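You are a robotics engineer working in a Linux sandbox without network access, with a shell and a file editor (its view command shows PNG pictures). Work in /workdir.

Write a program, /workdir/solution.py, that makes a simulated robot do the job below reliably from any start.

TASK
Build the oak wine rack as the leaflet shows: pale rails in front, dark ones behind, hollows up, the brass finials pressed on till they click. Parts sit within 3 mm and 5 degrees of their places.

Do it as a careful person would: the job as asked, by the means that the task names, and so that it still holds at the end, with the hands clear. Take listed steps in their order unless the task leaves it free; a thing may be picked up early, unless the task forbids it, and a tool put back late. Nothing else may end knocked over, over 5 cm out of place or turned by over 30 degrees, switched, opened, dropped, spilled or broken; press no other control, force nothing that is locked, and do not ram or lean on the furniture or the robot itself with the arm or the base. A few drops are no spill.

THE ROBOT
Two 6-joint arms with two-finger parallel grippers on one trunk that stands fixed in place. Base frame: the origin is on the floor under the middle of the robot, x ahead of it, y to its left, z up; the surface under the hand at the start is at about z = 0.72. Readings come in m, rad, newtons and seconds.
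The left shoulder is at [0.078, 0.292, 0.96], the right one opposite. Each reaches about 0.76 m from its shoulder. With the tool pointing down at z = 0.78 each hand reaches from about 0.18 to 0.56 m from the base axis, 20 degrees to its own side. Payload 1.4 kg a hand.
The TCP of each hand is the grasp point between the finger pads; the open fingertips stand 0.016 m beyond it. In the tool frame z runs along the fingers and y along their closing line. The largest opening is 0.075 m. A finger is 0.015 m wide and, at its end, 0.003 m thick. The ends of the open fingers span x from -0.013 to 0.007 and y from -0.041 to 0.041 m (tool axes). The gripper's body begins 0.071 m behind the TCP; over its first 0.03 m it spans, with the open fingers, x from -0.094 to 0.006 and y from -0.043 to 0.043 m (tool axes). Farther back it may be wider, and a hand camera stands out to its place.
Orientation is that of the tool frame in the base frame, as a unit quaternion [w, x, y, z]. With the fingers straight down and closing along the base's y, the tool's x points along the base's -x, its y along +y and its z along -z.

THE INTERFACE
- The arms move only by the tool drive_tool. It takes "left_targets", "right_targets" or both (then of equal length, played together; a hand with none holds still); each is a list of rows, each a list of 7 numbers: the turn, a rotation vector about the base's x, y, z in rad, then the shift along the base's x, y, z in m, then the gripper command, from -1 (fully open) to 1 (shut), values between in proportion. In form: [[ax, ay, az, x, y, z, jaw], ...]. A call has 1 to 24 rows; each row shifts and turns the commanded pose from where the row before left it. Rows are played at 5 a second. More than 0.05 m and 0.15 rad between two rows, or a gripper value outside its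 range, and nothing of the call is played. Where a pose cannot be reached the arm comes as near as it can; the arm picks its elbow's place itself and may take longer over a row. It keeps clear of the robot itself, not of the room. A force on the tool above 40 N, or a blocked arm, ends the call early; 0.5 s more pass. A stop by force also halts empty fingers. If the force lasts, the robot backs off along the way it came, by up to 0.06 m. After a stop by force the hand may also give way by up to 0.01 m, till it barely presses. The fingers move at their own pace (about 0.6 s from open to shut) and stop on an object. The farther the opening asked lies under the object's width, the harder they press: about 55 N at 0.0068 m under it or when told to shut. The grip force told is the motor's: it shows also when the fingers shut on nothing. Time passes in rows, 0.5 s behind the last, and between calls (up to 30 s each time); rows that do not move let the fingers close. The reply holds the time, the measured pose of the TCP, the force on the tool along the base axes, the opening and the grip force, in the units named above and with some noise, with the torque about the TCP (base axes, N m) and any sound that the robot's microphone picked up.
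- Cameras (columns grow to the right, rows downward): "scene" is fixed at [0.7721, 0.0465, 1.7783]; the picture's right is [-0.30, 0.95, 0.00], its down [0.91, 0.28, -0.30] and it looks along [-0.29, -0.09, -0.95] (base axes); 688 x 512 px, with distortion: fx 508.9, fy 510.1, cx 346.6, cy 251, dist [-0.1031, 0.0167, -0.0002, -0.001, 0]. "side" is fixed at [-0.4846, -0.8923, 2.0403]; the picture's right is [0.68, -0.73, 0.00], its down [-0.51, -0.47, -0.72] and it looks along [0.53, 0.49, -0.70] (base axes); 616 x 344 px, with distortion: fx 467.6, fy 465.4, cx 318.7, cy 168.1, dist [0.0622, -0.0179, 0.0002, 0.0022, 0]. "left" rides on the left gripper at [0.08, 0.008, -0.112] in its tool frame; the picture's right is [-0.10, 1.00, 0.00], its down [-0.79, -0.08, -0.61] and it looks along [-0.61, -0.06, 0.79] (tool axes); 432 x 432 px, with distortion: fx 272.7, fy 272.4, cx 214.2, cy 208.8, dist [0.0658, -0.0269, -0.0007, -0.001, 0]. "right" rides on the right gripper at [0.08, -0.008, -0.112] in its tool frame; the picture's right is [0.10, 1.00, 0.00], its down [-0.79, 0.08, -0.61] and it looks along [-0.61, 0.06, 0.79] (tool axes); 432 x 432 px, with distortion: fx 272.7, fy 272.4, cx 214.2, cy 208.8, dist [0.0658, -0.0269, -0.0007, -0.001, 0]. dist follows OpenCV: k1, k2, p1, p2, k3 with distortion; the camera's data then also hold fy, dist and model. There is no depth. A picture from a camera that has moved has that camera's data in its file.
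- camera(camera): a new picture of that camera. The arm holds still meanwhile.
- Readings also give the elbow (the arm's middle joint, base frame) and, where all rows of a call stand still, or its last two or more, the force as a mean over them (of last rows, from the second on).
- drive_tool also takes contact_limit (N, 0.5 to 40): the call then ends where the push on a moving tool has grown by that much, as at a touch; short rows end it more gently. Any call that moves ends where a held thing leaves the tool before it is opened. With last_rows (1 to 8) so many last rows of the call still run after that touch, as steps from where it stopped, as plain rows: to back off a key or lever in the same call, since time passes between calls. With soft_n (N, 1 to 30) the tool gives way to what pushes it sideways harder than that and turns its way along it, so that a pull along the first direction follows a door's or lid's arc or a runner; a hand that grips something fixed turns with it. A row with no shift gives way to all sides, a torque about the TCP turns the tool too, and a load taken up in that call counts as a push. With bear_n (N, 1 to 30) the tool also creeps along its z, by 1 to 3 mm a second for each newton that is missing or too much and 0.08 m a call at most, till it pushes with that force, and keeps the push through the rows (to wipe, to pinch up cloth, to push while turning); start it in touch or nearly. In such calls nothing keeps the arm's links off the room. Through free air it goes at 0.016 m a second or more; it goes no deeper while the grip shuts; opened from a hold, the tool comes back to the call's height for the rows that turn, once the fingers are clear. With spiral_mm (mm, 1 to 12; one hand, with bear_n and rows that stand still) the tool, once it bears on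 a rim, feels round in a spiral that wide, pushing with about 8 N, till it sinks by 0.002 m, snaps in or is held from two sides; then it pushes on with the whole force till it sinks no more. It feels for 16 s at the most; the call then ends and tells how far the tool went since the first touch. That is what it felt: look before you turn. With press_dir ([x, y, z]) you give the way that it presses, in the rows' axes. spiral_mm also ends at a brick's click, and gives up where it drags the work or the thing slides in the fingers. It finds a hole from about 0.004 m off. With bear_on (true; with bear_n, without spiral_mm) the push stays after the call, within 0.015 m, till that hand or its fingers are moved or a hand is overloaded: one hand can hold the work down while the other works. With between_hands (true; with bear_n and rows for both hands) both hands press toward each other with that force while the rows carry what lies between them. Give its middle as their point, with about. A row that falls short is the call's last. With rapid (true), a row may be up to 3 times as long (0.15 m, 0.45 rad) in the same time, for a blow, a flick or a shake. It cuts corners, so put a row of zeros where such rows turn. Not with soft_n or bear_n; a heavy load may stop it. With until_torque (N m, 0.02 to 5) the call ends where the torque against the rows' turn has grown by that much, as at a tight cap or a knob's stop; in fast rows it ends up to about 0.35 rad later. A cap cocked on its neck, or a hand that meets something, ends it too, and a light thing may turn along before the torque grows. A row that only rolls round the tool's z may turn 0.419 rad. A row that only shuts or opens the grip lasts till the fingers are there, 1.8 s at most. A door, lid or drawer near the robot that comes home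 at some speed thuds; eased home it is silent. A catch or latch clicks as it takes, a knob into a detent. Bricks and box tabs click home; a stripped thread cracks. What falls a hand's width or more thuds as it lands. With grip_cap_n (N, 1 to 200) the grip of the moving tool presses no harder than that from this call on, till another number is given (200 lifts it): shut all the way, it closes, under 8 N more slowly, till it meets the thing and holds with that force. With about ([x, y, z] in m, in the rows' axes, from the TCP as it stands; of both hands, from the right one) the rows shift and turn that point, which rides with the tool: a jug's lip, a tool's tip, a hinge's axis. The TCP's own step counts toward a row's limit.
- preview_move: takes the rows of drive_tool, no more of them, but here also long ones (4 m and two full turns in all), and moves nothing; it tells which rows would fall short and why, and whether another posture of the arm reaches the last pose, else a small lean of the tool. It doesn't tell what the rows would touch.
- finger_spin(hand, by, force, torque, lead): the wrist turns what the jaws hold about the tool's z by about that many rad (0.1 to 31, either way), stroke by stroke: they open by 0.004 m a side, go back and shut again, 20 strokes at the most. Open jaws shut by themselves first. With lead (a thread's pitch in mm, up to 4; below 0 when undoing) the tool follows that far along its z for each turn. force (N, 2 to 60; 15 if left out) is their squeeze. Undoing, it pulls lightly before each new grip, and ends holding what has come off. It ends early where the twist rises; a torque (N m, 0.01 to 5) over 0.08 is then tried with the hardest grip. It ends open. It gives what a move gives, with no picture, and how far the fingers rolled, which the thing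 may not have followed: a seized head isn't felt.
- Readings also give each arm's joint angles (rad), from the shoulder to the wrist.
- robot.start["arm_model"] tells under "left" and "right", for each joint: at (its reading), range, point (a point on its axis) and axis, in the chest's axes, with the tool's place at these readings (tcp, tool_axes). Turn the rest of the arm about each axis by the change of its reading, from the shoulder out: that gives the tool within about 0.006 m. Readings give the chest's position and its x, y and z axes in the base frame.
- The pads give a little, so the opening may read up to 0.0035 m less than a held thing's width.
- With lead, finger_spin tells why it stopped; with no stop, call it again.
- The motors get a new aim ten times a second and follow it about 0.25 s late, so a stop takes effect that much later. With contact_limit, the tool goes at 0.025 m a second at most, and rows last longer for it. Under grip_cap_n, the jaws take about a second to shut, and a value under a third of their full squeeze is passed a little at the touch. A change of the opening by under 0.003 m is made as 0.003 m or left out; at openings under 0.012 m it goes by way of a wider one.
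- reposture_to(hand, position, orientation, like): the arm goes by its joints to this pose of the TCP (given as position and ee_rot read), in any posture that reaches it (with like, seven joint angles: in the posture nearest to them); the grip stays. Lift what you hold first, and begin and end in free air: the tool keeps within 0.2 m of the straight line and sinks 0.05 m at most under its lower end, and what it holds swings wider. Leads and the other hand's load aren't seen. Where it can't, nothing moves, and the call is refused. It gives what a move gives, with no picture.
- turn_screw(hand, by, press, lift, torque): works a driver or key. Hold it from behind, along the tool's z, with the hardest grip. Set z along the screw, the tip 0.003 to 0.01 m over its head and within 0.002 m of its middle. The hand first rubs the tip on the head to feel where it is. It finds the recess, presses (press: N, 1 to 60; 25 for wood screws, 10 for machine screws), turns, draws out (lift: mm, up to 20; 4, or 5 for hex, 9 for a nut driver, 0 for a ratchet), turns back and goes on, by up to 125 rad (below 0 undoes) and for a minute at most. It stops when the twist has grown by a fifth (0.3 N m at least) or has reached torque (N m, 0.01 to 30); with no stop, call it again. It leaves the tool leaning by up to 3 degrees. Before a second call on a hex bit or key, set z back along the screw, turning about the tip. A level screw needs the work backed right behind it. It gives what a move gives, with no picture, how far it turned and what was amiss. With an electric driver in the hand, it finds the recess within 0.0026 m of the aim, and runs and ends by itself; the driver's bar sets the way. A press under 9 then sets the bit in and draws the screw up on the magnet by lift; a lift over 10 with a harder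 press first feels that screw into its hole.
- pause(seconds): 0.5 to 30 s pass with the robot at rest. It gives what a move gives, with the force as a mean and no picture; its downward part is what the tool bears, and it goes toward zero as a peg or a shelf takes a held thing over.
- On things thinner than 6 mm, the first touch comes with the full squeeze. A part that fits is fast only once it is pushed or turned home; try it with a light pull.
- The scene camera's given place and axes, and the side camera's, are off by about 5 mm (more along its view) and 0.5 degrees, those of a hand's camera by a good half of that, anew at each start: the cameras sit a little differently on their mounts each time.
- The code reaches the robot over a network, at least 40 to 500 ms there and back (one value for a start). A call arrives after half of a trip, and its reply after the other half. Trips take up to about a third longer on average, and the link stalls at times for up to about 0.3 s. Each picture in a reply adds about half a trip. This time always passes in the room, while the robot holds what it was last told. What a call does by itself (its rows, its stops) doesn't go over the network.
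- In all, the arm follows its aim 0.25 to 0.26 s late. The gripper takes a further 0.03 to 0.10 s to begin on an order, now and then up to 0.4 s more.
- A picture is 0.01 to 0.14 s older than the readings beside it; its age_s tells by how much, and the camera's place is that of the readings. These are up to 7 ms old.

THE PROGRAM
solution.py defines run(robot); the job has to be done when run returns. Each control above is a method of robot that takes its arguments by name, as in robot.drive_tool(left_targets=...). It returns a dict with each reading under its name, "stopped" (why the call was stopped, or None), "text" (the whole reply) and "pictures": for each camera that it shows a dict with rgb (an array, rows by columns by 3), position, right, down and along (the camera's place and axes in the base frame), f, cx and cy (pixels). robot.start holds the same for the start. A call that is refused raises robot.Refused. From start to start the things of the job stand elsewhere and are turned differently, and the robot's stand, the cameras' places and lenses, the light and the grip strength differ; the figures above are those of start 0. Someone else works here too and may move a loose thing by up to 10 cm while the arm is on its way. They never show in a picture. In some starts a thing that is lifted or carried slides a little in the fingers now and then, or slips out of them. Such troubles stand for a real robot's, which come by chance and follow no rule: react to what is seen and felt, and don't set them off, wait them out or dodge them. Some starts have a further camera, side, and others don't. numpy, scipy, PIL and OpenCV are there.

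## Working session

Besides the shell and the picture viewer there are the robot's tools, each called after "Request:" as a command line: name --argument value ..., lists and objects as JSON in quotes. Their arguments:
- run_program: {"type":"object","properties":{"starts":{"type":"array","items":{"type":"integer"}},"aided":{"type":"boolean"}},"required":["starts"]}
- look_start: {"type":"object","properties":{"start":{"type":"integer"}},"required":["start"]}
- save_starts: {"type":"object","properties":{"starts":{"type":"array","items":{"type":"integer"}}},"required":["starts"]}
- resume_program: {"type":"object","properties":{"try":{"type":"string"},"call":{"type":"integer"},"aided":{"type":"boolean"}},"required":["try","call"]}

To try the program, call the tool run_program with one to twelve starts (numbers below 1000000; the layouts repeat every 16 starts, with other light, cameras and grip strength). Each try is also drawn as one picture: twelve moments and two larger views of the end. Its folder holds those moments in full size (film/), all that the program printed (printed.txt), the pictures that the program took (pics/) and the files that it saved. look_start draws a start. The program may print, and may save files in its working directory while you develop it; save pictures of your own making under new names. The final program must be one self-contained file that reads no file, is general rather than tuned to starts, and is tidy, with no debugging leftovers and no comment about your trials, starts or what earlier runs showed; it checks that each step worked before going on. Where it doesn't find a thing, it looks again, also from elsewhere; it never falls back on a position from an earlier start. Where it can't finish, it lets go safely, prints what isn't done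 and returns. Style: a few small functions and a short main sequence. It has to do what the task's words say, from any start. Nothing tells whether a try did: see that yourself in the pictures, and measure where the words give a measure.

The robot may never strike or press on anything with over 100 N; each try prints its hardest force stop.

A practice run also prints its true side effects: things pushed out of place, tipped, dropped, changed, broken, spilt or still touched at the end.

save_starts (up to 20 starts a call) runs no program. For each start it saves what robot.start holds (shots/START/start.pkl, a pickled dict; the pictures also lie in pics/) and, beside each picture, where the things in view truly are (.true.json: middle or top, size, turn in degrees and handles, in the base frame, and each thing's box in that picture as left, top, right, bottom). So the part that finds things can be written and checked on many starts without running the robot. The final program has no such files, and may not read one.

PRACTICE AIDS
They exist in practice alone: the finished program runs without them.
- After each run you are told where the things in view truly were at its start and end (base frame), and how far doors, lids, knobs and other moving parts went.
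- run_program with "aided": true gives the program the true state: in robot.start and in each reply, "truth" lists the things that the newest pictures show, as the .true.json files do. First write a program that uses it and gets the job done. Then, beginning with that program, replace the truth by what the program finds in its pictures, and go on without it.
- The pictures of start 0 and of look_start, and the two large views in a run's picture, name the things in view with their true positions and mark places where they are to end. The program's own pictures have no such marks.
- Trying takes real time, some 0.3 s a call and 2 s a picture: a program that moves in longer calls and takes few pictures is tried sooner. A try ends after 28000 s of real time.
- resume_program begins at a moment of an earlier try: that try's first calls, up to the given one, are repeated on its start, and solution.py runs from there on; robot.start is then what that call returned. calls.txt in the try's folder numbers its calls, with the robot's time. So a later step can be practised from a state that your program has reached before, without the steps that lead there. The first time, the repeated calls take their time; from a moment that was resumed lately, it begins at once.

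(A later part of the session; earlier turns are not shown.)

View /tmp/m.png

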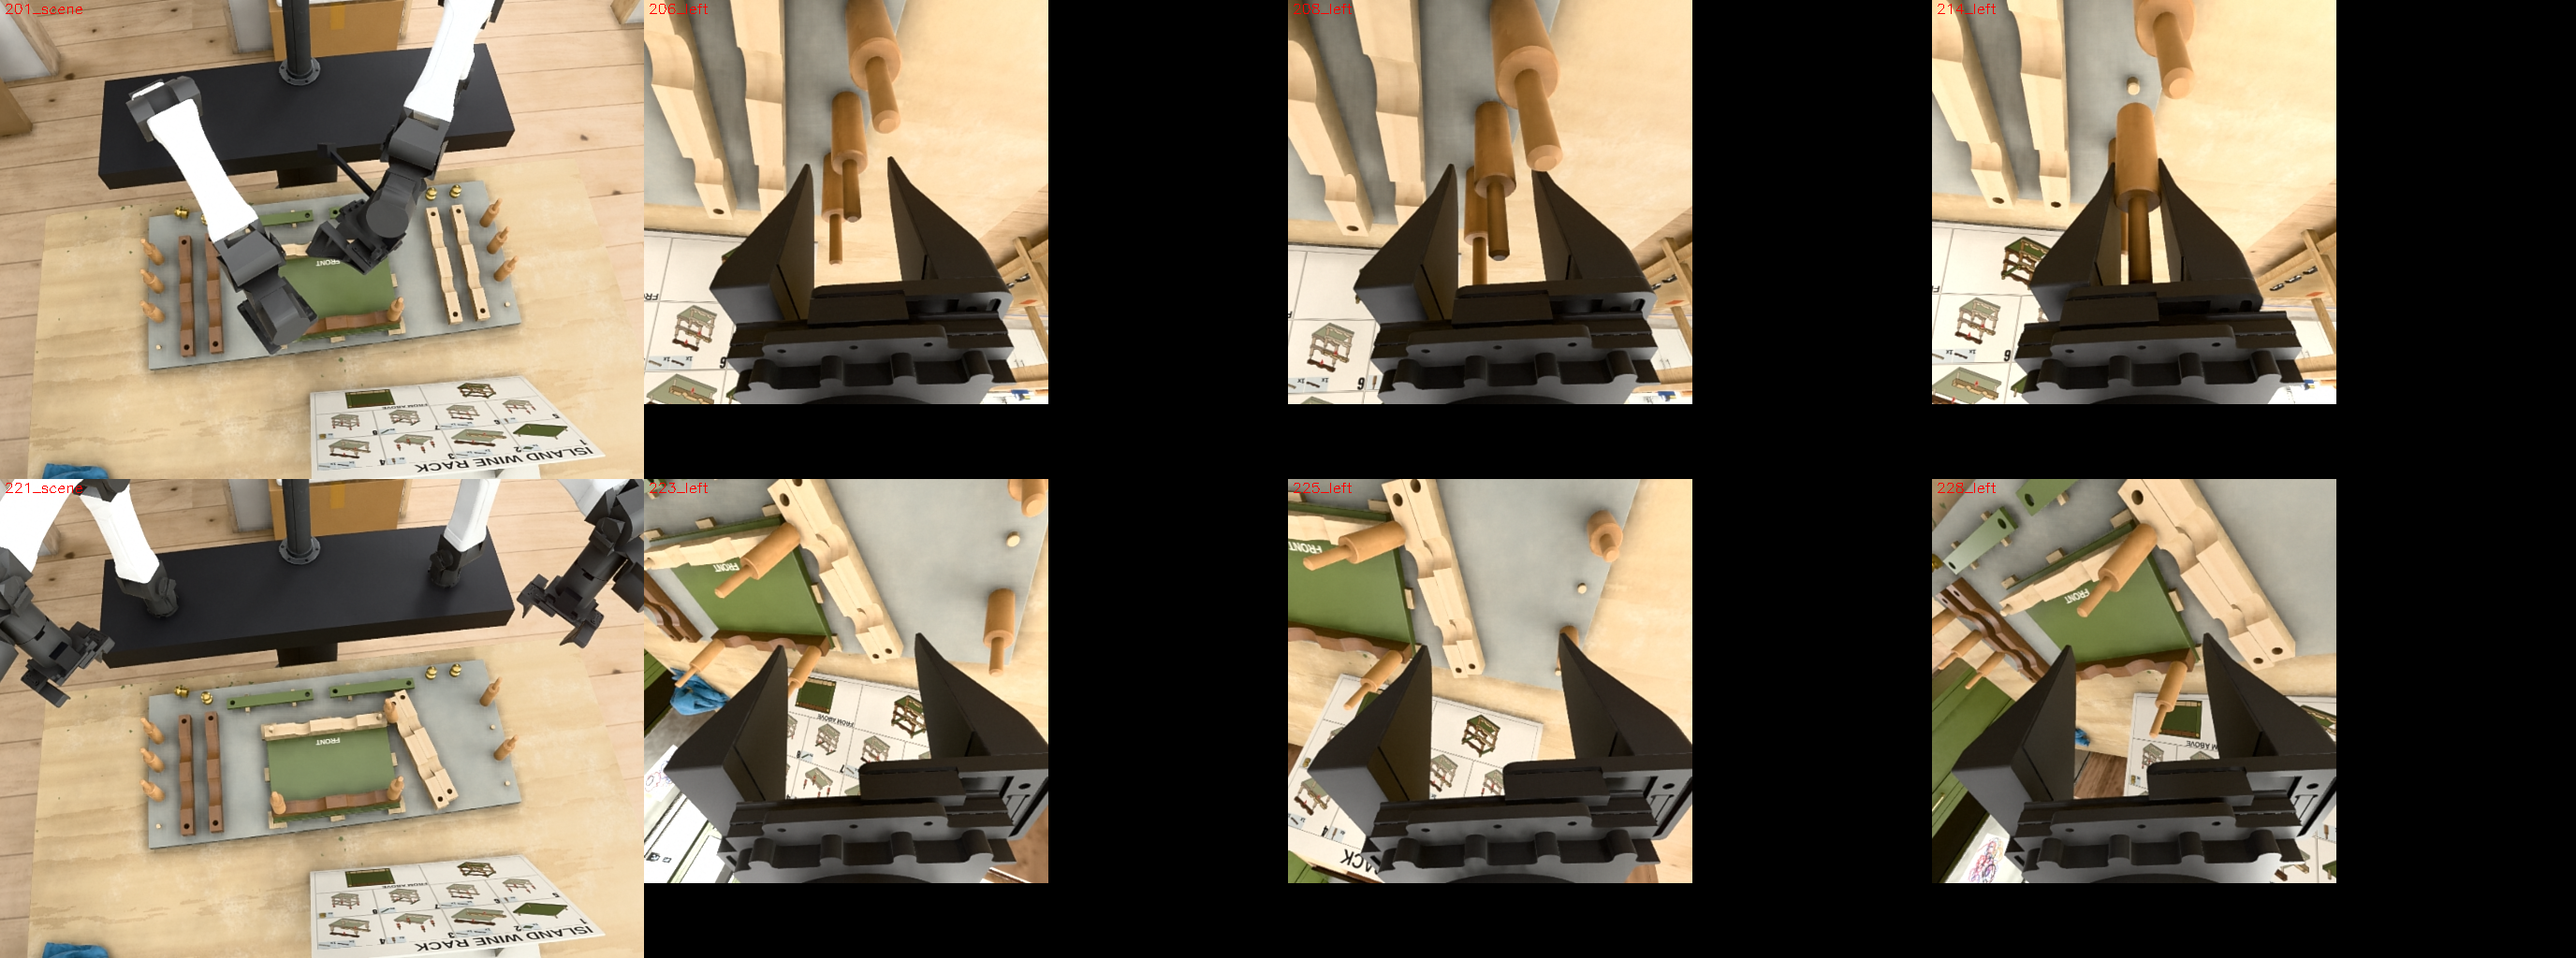

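```bash
cd /workdir; cat dev.py | cut -c1-220
```

```text
import sys;sys.path.insert(0,'/workdir')
import lib
from lib import *
import os,re
LOG=None
def log(*a,**k):
    global LOG
    if LOG is None: LOG=open('log.txt','w')
    print(*a,file=LOG,flush=True,**k)
NPIC=[0]
def dump(E,tag=''):
    NPIC[0]+=1;os.makedirs('o',exist_ok=True)
    cv2.imwrite('o/%03d_%s.jpg'%(NPIC[0],tag),tile([draw(e,1.5 if e.view.rgb.shape[1]<500 else 1.27) for e in E],len(E)),[cv2.IMWRITE_JPEG_QUALITY,88])
def tool_at(p,pitch=0,yaw=0): return pose(p,turn(Z*yaw*DEG)@turn(-Y*pitch*DEG)@DOWN)

class Spy:
    def __init__(s,r): s.n=0;s.r=r;s.start=r.start;s.Refused=r.Refused;s.truth=r.start.get('truth')
    def __getattr__(s,n):
        def f(**k):
            try: o=getattr(s.r,n)(**k);s.n+=1
            except s.Refused as e: log('   REFUSED',n,e);raise
            if o.get('truth'): s.truth=o['truth']
            for kk in o:
                if 'out of reach' in kk: log('   SHORT',kk,o[kk],'call',s.n)
            if o.get('stopped'): log('   STOP',n,o['stopped'],'call',s.n)
            if o.get('heard'): log('   HEARD',n,o['heard'],'call',s.n,'F',o.get('left_contact_force'),o.get('right_contact_force'))
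            for l in o.get('text','').split('\n'):
                if n!='camera' and not re.match(r'(clock|left|right|chest|truth|stop|heard)',l) and l.strip(): log('   TEXT',l[:300])
            return o
        return f
START=[int((re.findall(r'start(\d+)',os.getcwd()) or [0])[0])]
def true_off(rig,part):
    t=getattr(rig.robot,'truth',None)
    if not t or part.kind=='finial': return ''
    c=apply(inv(rig.base.pose)@part.pose,part.shape.bounds.mean(0))+origin(START[0]);x=min(t,key=lambda x:np.linalg.norm(x['centre']-c));d=(c-x['centre'])*1e3
    return 'est-true %s tilt %s'%(d,x.get('tilt')) if np.linalg.norm(d)<30 else ''
_study=Rig.study
def study(self,views,watched=()):
    names=[next((a.side for a in self.arms if a.camera is v.camera),'scene') for v in views]
    before=[w.pose for w in watched];ab=[a.pose for a in self.arms];t0=time.time()
    if SNAP[0]: snap(self,'s/%03d.pkl'%(NPIC[0]+1),views=views,watched=watched,truth=getattr(self.robot,'truth',None))
    E=_study(self,views,watched);dump(E,'_'.join(names))
    log(' look#%d'%NPIC[0],names,[None if support([e]) is None else float(round(support([e]),2)) for e in E],*['%s d%s'%(a.side[0],gap(a.pose,b)*1e3) for a,b in zip(self.arms,ab) if a.side in names],
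        *['| %s %s d%s %s'%(w.kind,None if support(E,w) is None else round(support(E,w),2),gap(w.pose,b)*1e3,true_off(self,w)) for w,b in zip(watched,before)])
    return E
SNAP=[True]
Rig.study=study
_step=Rig.step
STEPS=[]
def step(self,arm,change,**k):
    q,l=arm.q.copy(),arm.aim-arm.q;_step(self,arm,change,**k);log('   step want',change*1e3,'got',(arm.q-q)*1e3,'lead',(arm.aim-arm.q)*1e3,'F',self.reply[arm.side+'_contact_force'])
Rig.step=step
_settle=Rig.settle
def settle(self,arm,errors,tol):
    e=errors()[0];r=_settle(self,arm,errors,tol);log('  settle',e*1e3,'->',errors()[0]*1e3);return r
Rig.settle=settle
_slide=Rig.slide
def slide(self,arm,goal,*a,**k):
    d=gap(goal,arm.pose);_slide(self,arm,goal,*a,**k);log('  slide',d[:3]*1e3,'left',gap(goal,arm.pose)*1e3,'F',self.reply[arm.side+'_contact_force'],'w %.1f'%(arm.opening*1e3))
Rig.slide=slide
_travel=Rig.travel
def travel(self,arm,goal,*a,**k):
    t0=time.process_time();_travel(self,arm,goal,*a,**k);log('  travel',arm.side,'left',(goal-arm.q)*1e3,'cpu %.1f'%(time.process_time()-t0),'clock',self.reply['clock'])
Rig.travel=travel
def desc(h):
    T=h.grip.tool;return '%s p%s z%s y%s c%.2f s%d'%(h.arm.side[0],(T[:3,3]*1e3).round().astype(int),T[:3,2].round(1),T[:3,1].round(1),h.cost,h.short*1e3)

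def snap(rig,path,**extra):
    os.makedirs(os.path.dirname(path) or '.',exist_ok=True)
    keep,rig.records=rig.records,[]
    names={id(v):k for k,v in {**SHAPES,'BASE':BASE,'STAND':STAND,'robot':rig.robot,'reply':rig.reply}.items()}
    for v in extra.get('views',()): names[id(v.features)]='features'
    class P(pickle.Pickler):
        def persistent_id(s,o): return names.get(id(o))
    with open(path,'wb') as f: P(f).dump(dict(rig=rig,call=getattr(rig.robot,'n',0),**extra))
    rig.records=keep
def unsnap(path,robot=None):
    class U(pickle.Unpickler):
        def persistent_load(s,k): return {**SHAPES,'BASE':BASE,'STAND':STAND,'robot':robot,'reply':robot and robot.start,'features':None}[k]
    d=U(open(path,'rb')).load()
    d['rig'].unchecked=list(d['rig'].unchecked);d['rig'].records=[]
    for v in d.get('views',()): v.features=v.rgb.astype(np.float32)@TO_FEATURES.T
    return d

_drive=Rig.drive
DRIVES=[]
def drive(self,arm,aims,*a,**k):
    q,aim=arm.q.copy(),arm.aim.copy()
    try: _drive(self,arm,aims,*a,**k)
    finally:
        with open('drives.pkl','ab') as f: pickle.dump(dict(side=arm.side,q0=q,aim0=aim,aims=np.array(aims),q=arm.q.copy(),aim=arm.aim.copy(),who=sys._getframe(2).f_code.co_name+'/'+sys._getframe(3).f_code.co_name+'/'+sy
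Rig.drive=drive

def wrap(name,before=None,after=None):
    f=getattr(lib,name)
    def g(*a,**k):
        if before: before(*a,**k)
        r=f(*a,**k)
        if after: after(r,*a,**k)
        return r
    setattr(lib,name,g);globals()[name]=g
def rel(rig,T): return '%s tilt%.0f yaw%.0f'%((apply(inv(rig.base.pose),T[:3,3])*1e3).round().astype(int),np.arccos(np.clip(T[2,2],-1,1))/DEG,np.arctan2(T[1,0],T[0,0])/DEG)
_ex=lib.examine
FOUND=[]
def ex(rig,kind,T):
    r=_ex(rig,kind,T);FOUND.extend((f,i) for i,f in enumerate(r));return r
lib.examine=ex
_fp=lib.find_parts
def fp(rig,views,kind):
    old=[p for p in rig.parts if p not in rig.unchecked];FOUND.clear();t0=time.process_time();QUIET[0]=1;_fp(rig,views,kind);QUIET[0]=0
    F=sorted(FOUND,key=lambda x:-x[0].score)
    def ag(p):
        f,i=min(F,key=lambda x:np.linalg.norm(gap(x[0].pose,p.guess)));return '%.2f%s'%(f.agreement,'L'*i) if np.linalg.norm(gap(f.pose,p.guess))<1e-6 else '-'
    new=[p for p in rig.parts if p.kind==kind and p not in old and F and ag(p)!='-']
    if new: log('  found',kind,*[ag(p)+'?'*(p in rig.unchecked)+' '+rel(rig,p.pose) for p in new],*(['(L %.2f %s)'%(f.agreement,rel(rig,f.pose)) for f,i in F if i][:1] if len(new)==1 and 'L' not in ag(new[0]) else []),se
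    elif F and F[0][0].agreement>0.3 and any(p.kind==kind for p in rig.lost): log('  none',kind,*['%.2f%s %s'%(f.agreement,'L'*i,rel(rig,f.pose)) for f,i in F[:2]],sep=' | ')
lib.find_parts=fp
QUIET=[0]
_lose=Rig.lose
def lose(self,part): QUIET[0] or log('  LOSE',part.kind,rel(self,part.pose));_lose(self,part)
Rig.lose=lose
def at_seat(rig,seat):
    i=rig.seats.index(seat);log('== seat',i,seat.kind,seat.pegs,'call',rig.robot.n,'clock',rig.reply['clock'],time.strftime('%H:%M:%S'));snap(rig,'call%d.pkl'%rig.robot.n)
wrap('work_on',at_seat)
wrap('pick',lambda rig,part,hold:log('- pick',rel(rig,part.pose),desc(hold)))
wrap('place',lambda rig,seat,hold:(log('- place',desc(hold),'call',rig.robot.n),snap(rig,'call%d.pkl'%rig.robot.n)))
wrap('hand_over',lambda rig,giver,m:(log('- hand_over',desc(m.take),rel(rig,giver.links(m.q)[6,0]@giver.held.local),'call',rig.robot.n),snap(rig,'call%d.pkl'%rig.robot.n)))
wrap('put_down',lambda rig,arm,*a:log('- put_down'))
wrap('recover',lambda rig,seat,t:(log('- RECOVER',sys.exc_info()[1],'call',rig.robot.n),snap(rig,'call%d.pkl'%rig.robot.n)))
wrap('survey',lambda rig,spot,arm=None:log('- survey',arm and arm.side,np.round(spot,2)))
wrap('press',lambda rig,part,*a:log('- press',part.kind,a,'call',rig.robot.n),lambda r,rig,*a:log('  pressed',rig.snapped))
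wrap('drive_home',lambda rig,seat:log('  heights',(seat.depth-sunk(rig,seat.part,seat))*1e3,'astray %.1f'%(astray(rig,seat.part,seat)*1e3)))
wrap('leave',lambda rig:(log('- leave call',rig.robot.n,'clock',rig.reply['clock'],time.strftime('%H:%M:%S')),snap(rig,'call%d.pkl'%rig.robot.n)))
def guarded(robot):
    try: lib.run(Spy(robot))
    except (Exception,SystemExit):
        import traceback;log(traceback.format_exc());print('CRASH')
LIMIT=[7]
def _count(rig,seat,t):
    LIMIT[0]-=1
    if LIMIT[0]<0: raise SystemExit
wrap('recover',None,lambda r,*a:_count(*a))

DROP=dict(p=0,first=0,rng=np.random.default_rng(START[0]+1000),row=None,seat=0)
_follow=Rig.follow
def follow(self,arm,path,speed,opening=None):
    DROP['row']=None;seat=next((i for i,s in enumerate(self.seats) if not s.done),0)
    if arm.held and speed>0.09 and seat>=DROP['first'] and DROP['rng'].uniform()<DROP['p']*(0.3 if DROP['seat']==seat+1 else 1):
        rows=paced([arm.q,*path],speed);DROP.update(row=int(DROP['rng'].uniform(0,0.85)*len(rows)),width=arm.grip.width,seat=seat+1)
        log('- DROP',arm.held.kind,'row',DROP['row'],'of',len(rows),rel(self,arm.links(rows[DROP['row']])[6,0]@arm.held.local))
    try: _follow(self,arm,path,speed,opening)
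    finally: DROP['row']=None
Rig.follow=follow
def dropping(s,**k):
    f=s.__getattr__('drive_tool');key=next(x for x in k if x.endswith('targets'));r=DROP['row']
    if r is None: return f(**k)
    if r>=len(k[key]): DROP['row']-=len(k[key]);return f(**k)
    rows=[list(x) for x in k[key][:r+3]]
    for x in rows[r:]: x[6]=1-(DROP['width']+0.02)/0.0375
    f(**{key:rows});f(**{key:[[0]*6+[rows[-1][6]]]*3});o=dict(f(**{key:[[0]*6+[1.0]]*4}));o['stopped']='let fall';DROP['row']=None
    return o
Spy.drive_tool=dropping
def odd(rig):
    O=origin(START[0]);N=np.array([T[:3,3]+(Z*0.021 if k=='post' else 0) for k,T in nominal(O)]+[apply(s.part.pose,s.part.shape.bounds.mean(0))-rig.base.pose[:3,3]+O for s in rig.seats if s.part])
    for t in getattr(rig.robot,'truth',None) or ():
        if np.linalg.norm(N-t['centre'],axis=1).min()>0.008: log('  ODD',t['name'],((t['centre']-O)*1e3).round(),{k:v for k,v in t.items() if k in('tilt','turn','yaw')})
wrap('search',None,lambda r,rig:(odd(rig),log('  lost',[p.kind for p in rig.lost])))
wrap('push_down',lambda rig,arm,p,f:log('  push',f,'q',arm.q,'tool z',arm.pose[:3,2],'lead',-f*arm.jacobian(p)[2]/STIFFNESS),lambda r,rig,arm,p,f:log('  pushed',rig.snapped,'w %.1f'%(arm.opening*1e3),'tcp-p',(arm.pose[:3
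wrap('adopt_rival',None,lambda r,rig,v,part:r and log('  ADOPT',rel(rig,part.pose),true_off(rig,part)))
```

```bash
cd /workdir && grep -H "slipped\|can be picked\|Not done\|cannot" runs/02[0-9]_*/printed.txt | cut -c1-170 | sed 's/runs\///; s/printed.txt//'
```

```text
022_start21/:post, tier 2: no post can be picked up
022_start21/:post, tier 2: no post can be picked up
022_start21/:post, tier 2: no post can be picked up
022_start21/:post, tier 2: no post can be picked up
022_start21/:post, tier 2: no post can be picked up
022_start21/:post, tier 2: no post can be picked up
022_start21/:post, tier 2: no post can be picked up
022_start21/:post, tier 2: no post can be picked up
022_start21/:post, tier 2: no post can be picked up
022_start21/:post, tier 2: no post can be picked up
022_start21/:Not done: post (tier 2), dark rail (tier 3), pale rail (tier 3), tie (tier 3), tie (tier 3), finial (tier 3), finial (tier 3), finial (tier 3
022_start31/:post, tier 2: no post can be picked up
022_start31/:post, tier 2: no post can be picked up
022_start31/:post, tier 2: no post can be picked up
022_start31/:post, tier 2: no post can be picked up
022_start31/:post, tier 2: no post can be picked up
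022_start31/:post, tier 2: no post can be picked up
022_start31/:post, tier 2: no post can be picked up
022_start31/:post, tier 2: no post can be picked up
022_start31/:post, tier 2: no post can be picked up
022_start31/:post, tier 2: no post can be picked up
022_start31/:Not done: post (tier 2), dark rail (tier 3), pale rail (tier 3), tie (tier 3), tie (tier 3), finial (tier 3), finial (tier 3), finial (tier 3
023_start14/:post, tier 2: no post can be picked up
023_start14/:post, tier 2: no post can be picked up
023_start18/:post, tier 2: no post can be picked up
023_start18/:post, tier 2: no post can be picked up
023_start31/:post, tier 2: no post can be picked up
023_start31/:post, tier 2: no post can be picked up
023_start33/:tie, tier 3: no tie can be picked up
023_start33/:tie, tier 3: no tie can be picked up
023_start39/:tie, tier 3: no tie can be picked up
023_start39/:tie, tier 3: no tie can be picked up
023_start5/:post, tier 2: no post can be picked up
023_start5/:post, tier 2: no post can be picked up
023_start52/:post, tier 2: no post can be picked up
023_start52/:post, tier 2: no post can be picked up
025_start34/:no dark rail can be picked up
025_start34/:Not done: dark rail (tier 3), pale rail (tier 3), tie (tier 3), tie (tier 3), finial (tier 3), finial (tier 3), finial (tier 3), finial (tier
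025_start62/:no pale rail can be picked up
025_start62/:Not done: pale rail (tier 3), tie (tier 3), tie (tier 3), finial (tier 3), finial (tier 3), finial (tier 3), finial (tier 3)
026_start306/:Not done: finial (tier 3)
027_start301/:dark rail, tier 1: the part has slipped out of the fingers
027_start302/:dark rail, tier 2: the part has slipped out of the fingers
027_start302/:dark rail, tier 2: the part has slipped out of the fingers
027_start303/:finial, tier 3: the part has slipped out of the fingers
027_start306/:post, tier 1: the part has slipped out of the fingers
027_start306/:dark rail, tier 3: the part has slipped out of the fingers
028_start18/:post, tier 2: the part has slipped out of the fingers
028_start19/:dark rail, tier 3: the part has slipped out of the fingers
028_start19/:finial, tier 3: the part has slipped out of the fingers
028_start27/:finial, tier 3: the part has slipped out of the fingers
028_start301/:finial, tier 3: the part has slipped out of the fingers
028_start302/:finial, tier 3: the part has slipped out of the fingers
029_start310/:finial, tier 3: the part has slipped out of the fingers
029_start316/:finial, tier 3: the part has slipped out of the fingers
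029_start316/:finial, tier 3: the part has slipped out of the fingers
029_start318/:post, tier 1: the part has slipped out of the fingers
029_start318/:no pale rail can be picked up
029_start318/:Not done: pale rail (tier 2), post (tier 2), post (tier 2), post (tier 2), post (tier 2), dark rail (tier 3), pale rail (tier 3), tie (tier 
```

```bash
cd /workdir && cp solution.py solution_029.py && cat > solution.py <<'E'
def run(robot):
    s=robot.start
    print({k:s[k] for k in s if k.startswith('left_') and 'joint' not in k}, s.get('stopped'), s.get('heard'))
    for c in ('left','right','scene'): robot.camera(camera=c)
E
for r in 028_start27 028_start301 028_start302 028_start19 027_start303; do echo == $r; grep -n -B7 "RECOVER the part has slipped" runs/$r/log.txt | grep -v "step want" | cut -c1-190 | tail -8; done
```

```text
== 028_start27
712-  slide [15.35 -9.97 -7.49] left [ 1.18  0.61  1.08 -0.91  1.65  1.62] F [-0.3, 1.2, 1.3] w 40.9
713-  settle [ 1.18  0.61  1.08 -0.05  0.1   0.1 ] -> [ 1.18  0.61  1.08 -0.05  0.1   0.1 ]
714-  slide [ 0.  0. 40.] left [ 2.22  0.71  0.53  1.52 -5.46  1.94] F [-0.7, 0.9, -1.8] w 20.7
715- look#192 ['right'] [0.86] r d[-0.26 -0.77 -0.38  1.28 -0.45 -3.2 ] | finial 0.82 d[-0.22 -0.92 -0.25 -0.99  3.17 -3.18] 
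716-- place r p[-7  0  3] z[ 0.9  0.  -0.5] y[0. 1. 0.] c0.23 s0 call 764
717-   STOP drive_tool stopped in row 8 (right hand): the held thing left the tool; the commanded pose is now the measured one call 765
718-  LOSE finial [-118 -270   48] tilt4 yaw-19
719:- RECOVER the part has slipped out of the fingers call 766
== 028_start301
696-  settle [ 1.75  0.68  0.08  0.06 -0.34 -0.23] -> [ 0.24 -0.2   1.23 -0.11  0.04  0.01]
697-  slide [ 0.  0. 40.] left [-0.91 -0.82 -1.49 -1.26  3.01  0.03] F [-1.2, -0.5, -1.4] w 20.6
698- look#195 ['right'] [0.93] r d[ 0.8   0.5   0.23  1.34 -3.33  0.62] | finial 0.96 d[  0.99   0.32  -0.17  14.76 -19.66   3.32] 
699-- place r p[ 9  0 -1] z[-1. -0. -0.] y[ 0. -1.  0.] c0.13 s0 call 760
700-   STOP drive_tool stopped in row 12 (right hand): the held thing left the tool; the commanded pose is now the measured one call 761
701-  LOSE finial [ -98 -227   55] tilt66 yaw-158
702:- RECOVER the part has slipped out of the fingers call 762
== 028_start302
705-  settle [ 2.45  0.41  1.31  0.11 -0.53 -0.15] -> [-0.05  0.34 -0.15  0.14  0.58 -0.11]
706-  slide [ 0.  0. 40.] left [-3.91  0.12  0.92  0.66 13.95  0.29] F [0.2, 0.2, -2.1] w 28.2
707- look#191 ['right'] [0.88] r d[ 0.32  0.08 -0.08  0.29 -1.28 -0.14] | finial 0.91 d[ 0.21  0.06 -0.11 -0.4  -1.04 -1.09] 
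708-- put_down
709-   STOP drive_tool stopped in row 11 (right hand): the held thing left the tool; the commanded pose is now the measured one call 768
710-  LOSE finial [ -77 -291   48] tilt93 yaw143
711:- RECOVER the part has slipped out of the fingers call 769
== 028_start19
--
727-  slide [ 10.43 -17.12 -17.48] left [ 2.13 -1.57  2.27  5.13 -7.13 -6.16] F [0.4, 0.9, -0.1] w 40.7
728- look#192 ['right'] [0.86] r d[-0.68 -0.14  0.11  0.53  1.77  1.05] | finial 0.73 d[-0.12  0.06 -0.    0.02 -0.14  1.83] 
729-  slide [  9.42 -12.53  -9.92] left [ 1.21  0.1   1.75  1.13 -2.15  0.48] F [-2.1, 1.3, 1.4] w 40.7
731-  settle [ 1.21  0.1   1.75  0.07 -0.13  0.03] -> [-0.95  0.55  0.72  0.29  0.36 -0.1 ]
732-   STOP drive_tool stopped in row 5 (right hand): the held thing left the tool; the commanded pose is now the measured one call 772
733-  LOSE finial [-179 -245   53] tilt1 yaw120
734:- RECOVER the part has slipped out of the fingers call 773
== 027_start303
683-  settle [ 3.63  0.91  2.19  0.27 -0.53 -0.08] -> [ 0.83  0.6   0.84  0.83  0.27 -0.34]
684-  slide [ 0.  0. 40.] left [-1.35 -0.33 -1.24 -0.67  7.5   0.44] F [0.2, -1.4, -1.6] w 20.5
685- look#182 ['left'] [0.84] l d[ 0.45 -0.28  0.59 -2.41 -2.59 -0.67] | finial 0.87 d[ 0.52 -0.27  0.1  -7.94 -5.64 -0.68] 
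686-- place l p[-7  0  5] z[ 0.8 -0.  -0.6] y[-0.  1. -0.] c0.08 s0 call 736
687-   STOP drive_tool stopped in row 9 (left hand): the held thing left the tool; the commanded pose is now the measured one call 737
688-  LOSE finial [-97 264  48] tilt12 yaw-65
689:- RECOVER the part has slipped out of the fingers call 738
```

Request:
resume_program --try "029_start318" --call 185

```text
start 318: the program ran to its end; ended at 410 s after 3 calls; force stops 0; side effects: wine rack post2 is still touched; picture: runs/030_start318/film.png
truly, at the start (base frame, m): pale neck rail middle [0.4, 0.19, 0.75], turned 0.0 degrees; dark bottle rail middle [0.4, -0.17, 0.75], turned 0.0 degrees; turned post middle [0.5, 0.362, 0.793], turned -90.0 degrees; turned post middle [0.438, 0.362, 0.793], turned -90.0 degrees; turned post middle [0.376, 0.362, 0.793], turned -90.0 degrees; turned post middle [0.314, 0.362, 0.793], turned -90.0 degrees; pale neck rail middle [0.4, 0.246, 0.75], turned 0.0 degrees; dark bottle rail middle [0.4, -0.226, 0.75], turned 0.0 degrees; turned post middle [0.5, -0.342, 0.793], turned -90.0 degrees; turned post middle [0.438, -0.342, 0.793], turned -90.0 degrees; turned post middle [0.376, -0.342, 0.793], turned -90.0 degrees; turned post middle [0.314, -0.342, 0.793], turned -90.0 degrees; pale neck rail middle [0.4, 0.302, 0.75], turned 0.0 degrees; dark bottle rail middle [0.4, -0.282, 0.75], turned 0.0 degrees; side tie middle [0.257, 0.12, 0.751], turned 0.0 degrees; side tie middle [0.257, -0.1, 0.751], turned 0.0 degrees
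truly, at the end (base frame, m): pale neck rail middle [0.339, 0.009, 0.766], turned -90.0 degrees; dark bottle rail middle [0.5, 0.01, 0.766], turned 90.0 degrees; turned post middle [0.5, 0.12, 0.833], turned -120.0 degrees; turned post middle [0.438, 0.362, 0.793], turned -90.0 degrees; turned post middle [0.338, 0.141, 0.824], turned -132.0 degrees; turned post middle [0.314, 0.362, 0.793], turned -90.0 degrees; pale neck rail middle [0.411, 0.185, 0.75], turned 15.0 degrees; dark bottle rail middle [0.4, -0.226, 0.75], turned 0.0 degrees; turned post middle [0.5, -0.1, 0.833], turned -58.0 degrees; turned post middle [0.438, -0.342, 0.793], turned -90.0 degrees; turned post middle [0.376, -0.342, 0.793], turned -90.0 degrees; turned post middle [0.314, -0.342, 0.793], turned -90.0 degrees; pale neck rail middle [0.398, 0.207, 0.75], turned 15.0 degrees; dark bottle rail middle [0.4, -0.282, 0.75], turned 0.0 degrees; side tie middle [0.257, 0.12, 0.751], turned 0.0 degrees; side tie middle [0.257, -0.1, 0.751], turned 0.0 degrees
{'left_position': [0.3471, 0.1235, 0.874], 'left_ee_rot': [0.148, 0.272, 0.951, -0.013], 'left_contact_force': [0.1, 3.9, -0.8], 'left_mean force': [-0.34, 3.36, 0.06], 'left_ft_torque': [0.12, -0.07, 0.0], 'left_gripper_width': 0.0087, 'left_grasp_force': 49.8, 'left_elbow': [0.1259, 0.2572, 1.2169]} None None
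```

```bash
cd /workdir && cp solution_029.py solution.py && ls runs | tr '\n' ' ' | cut -c1-1500; echo; for f in runs/0{1,2}*_start*/log.txt; do grep -H -B3 "LOSE post\|LOSE .* rail\|LOSE tie" $f | grep -A1 "STOP drive_tool.*left the tool" | grep LOSE | sed 's/runs\///; s/log.txt//' ; done | cut -c1-120 | head -40; for r in 027_start306 028_start18; do echo == $r; grep -n -B7 -A12 "RECOVER the part has slipped" runs/$r/log.txt | grep -v "step want" | cut -c1-190 | head -20; done
```

```text
002_start1 003_start0 004_start0 004_start1 005_start0 006_start0 007_start0 008_start14 009_start14 010_start14 011_start14 011_start30 012_start0 013_start14 013_start2 014_start14 014_start2 015_start14 016_start2 017_start2 018_start13 018_start2 018_start3 018_start30 018_start5 018_start9 019_start30 020_start0 021_start18 021_start29 021_start32 021_start33 021_start36 021_start39 021_start43 021_start46 022_start19 022_start21 022_start22 022_start24 022_start25 022_start26 022_start28 022_start31 023_start14 023_start18 023_start31 023_start33 023_start39 023_start5 023_start52 023_start61 025_start11 025_start20 025_start27 025_start34 025_start4 025_start47 025_start55 025_start62 026_start300 026_start301 026_start302 026_start303 026_start304 026_start305 026_start306 026_start307 026_start308 026_start309 027_start301 027_start302 027_start303 027_start305 027_start306 027_start307 028_start18 028_start19 028_start22 028_start27 028_start301 028_start302 029_start310 029_start311 029_start312 029_start313 029_start314 029_start315 029_start316 029_start317 029_start318 029_start319 030_start318 

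027_start301/:  LOSE dark rail [  30 -205  107] tilt23 yaw149
027_start302/:  LOSE dark rail [ -16 -235   56] tilt1 yaw-180
027_start302/:  LOSE dark rail [  24 -213   78] tilt16 yaw-151
027_start306/:  LOSE post [ 20 351  73] tilt0 yaw76
027_start306/:  LOSE dark rail [ -11 -224  111] tilt2 yaw-172
028_start19/:  LOSE dark rail [ -16 -296   58] tilt2 yaw180
== 027_start306
150-  settle [ 3.12 -0.95  4.45 -0.44 -0.92 -0.24] -> [-1.41  0.39 -0.22  0.51 -0.19 -0.45]
151-   STOP drive_tool stopped in row 7 (left hand): the held thing left the tool; the commanded pose is now the measured one call 136
152-  LOSE post [ 20 351  73] tilt0 yaw76
153:- RECOVER the part has slipped out of the fingers call 137
154-  travel left left [ 0.29  8.95 -4.98  6.81  2.72  0.09] cpu 1.4 clock 308.3
155- look#36 ['scene'] [0.87]
156-  none | post | 0.89 [ 27 315  12] tilt90 yaw-14 | 0.36 [ 33 288  34] tilt0 yaw0
157-- survey None [-0.03  0.4   0.  ]
158-  travel left left [ 0.95  0.55 -7.    2.32  0.14 -4.07] cpu 0.0 clock 313.7
159- look#37 ['left'] [0.81] l d[ 0.02  0.15  0.68  2.77 -1.33  2.46]
160-- survey None [0.11 0.4  0.  ]
161-  travel left left [ 3.55 -2.83 -2.1   5.76 -3.52  0.54] cpu 0.0 clock 321.5
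162- look#38 ['left'] [0.85] l d[-0.67  2.71  1.04  3.62 -3.4   3.96]
163-  none | post | 0.44L [ 30 314  21] tilt105 yaw172 | 0.36L [ 40 319  12] tilt98 yaw19
164-- survey None [-0.03  0.24  0.  ]
165-  travel left left [-0.22 -5.   -1.73 -1.78 -1.64  0.51] cpu 0.1 clock 331.2
--
507-  slide [15.73 -0.45 -7.21] left [-0.85 -0.67 -0.12 -5.36  1.43 -1.04] F [-1.0, 0.5, 1.3] w 44.1
508-  settle [-0.85 -0.67 -0.12 -0.32  0.09 -0.06] -> [-0.85 -0.67 -0.12 -0.32  0.09 -0.06]
509-  slide [ 0.  0. 40.] left [-1.44  0.75 -1.23  1.16  4.76  0.71] F [-0.5, 0.2, -2.3] w 23.4
== 028_start18
557-  settle [-2.92  2.5  -3.03  0.02  0.37  0.24] -> [ 0.82  0.47  1.17  0.5  -0.76  0.12]
558-  slide [ 0.  0. 40.] left [ 0.23  0.08  1.15 -0.35 -2.93 -0.19] F [0.5, -0.1, -1.4] w 23.1
559- look#137 ['right'] [0.84] r d[ 0.08  1.09 -0.14  0.65  0.15  0.71] | post 0.96 d[0.71 1.04 0.27 0.69 4.42 0.66] est-true [ 1.29 -0.09  0.68] tilt 1
560-- place r p[ 3  0 19] z[-0.4  0.  -0.9] y[-0. -1. -0.] c0.01 s0 call 581
561-   STOP drive_tool stopped in row 17 (right hand): the held thing left the tool; the commanded pose is now the measured one call 582
562-   HEARD drive_tool thud call 582 F [1.1, 0.1, -0.1] [-0.5, 0.2, -0.1]
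563-  LOSE post [ -43 -145  210] tilt6 yaw-168
564:- RECOVER the part has slipped out of the fingers call 583
565-  travel right left [-4.1   8.51 -2.43  3.83  5.33 -9.66] cpu 0.0 clock 989.4
566- look#138 ['scene'] [0.82]
567-  found | post | 0.94? [  25 -173   12] tilt90 yaw92
568-- survey None [ 0.03 -0.17  0.01]
569-  travel right left [ -2.38  -2.69 -18.64   1.37  -0.02   0.51] cpu 0.0 clock 993.9
570- look#139 ['right'] [0.84] r d[-0.04  0.27  0.26  1.06 -0.38  1.23]
571-  found | post | 0.88 [  26 -173   12] tilt90 yaw92 | (L 0.30 [ 35 902  17] tilt174 yaw-95)
572-  ODD turned post [  47. -172.   12.] {'yaw': -88.0, 'tilt': 90}
573-  lost []
574-== seat 11 post [3] call 589 clock 993.9 19:33:14
575- look#140 ['scene'] [0.84]
576-- pick [  26 -173   12] tilt90 yaw92 r p[8 0 9] z[-0.8  0.   0.6] y[-0. -1. -0.] c0.54 s0
```

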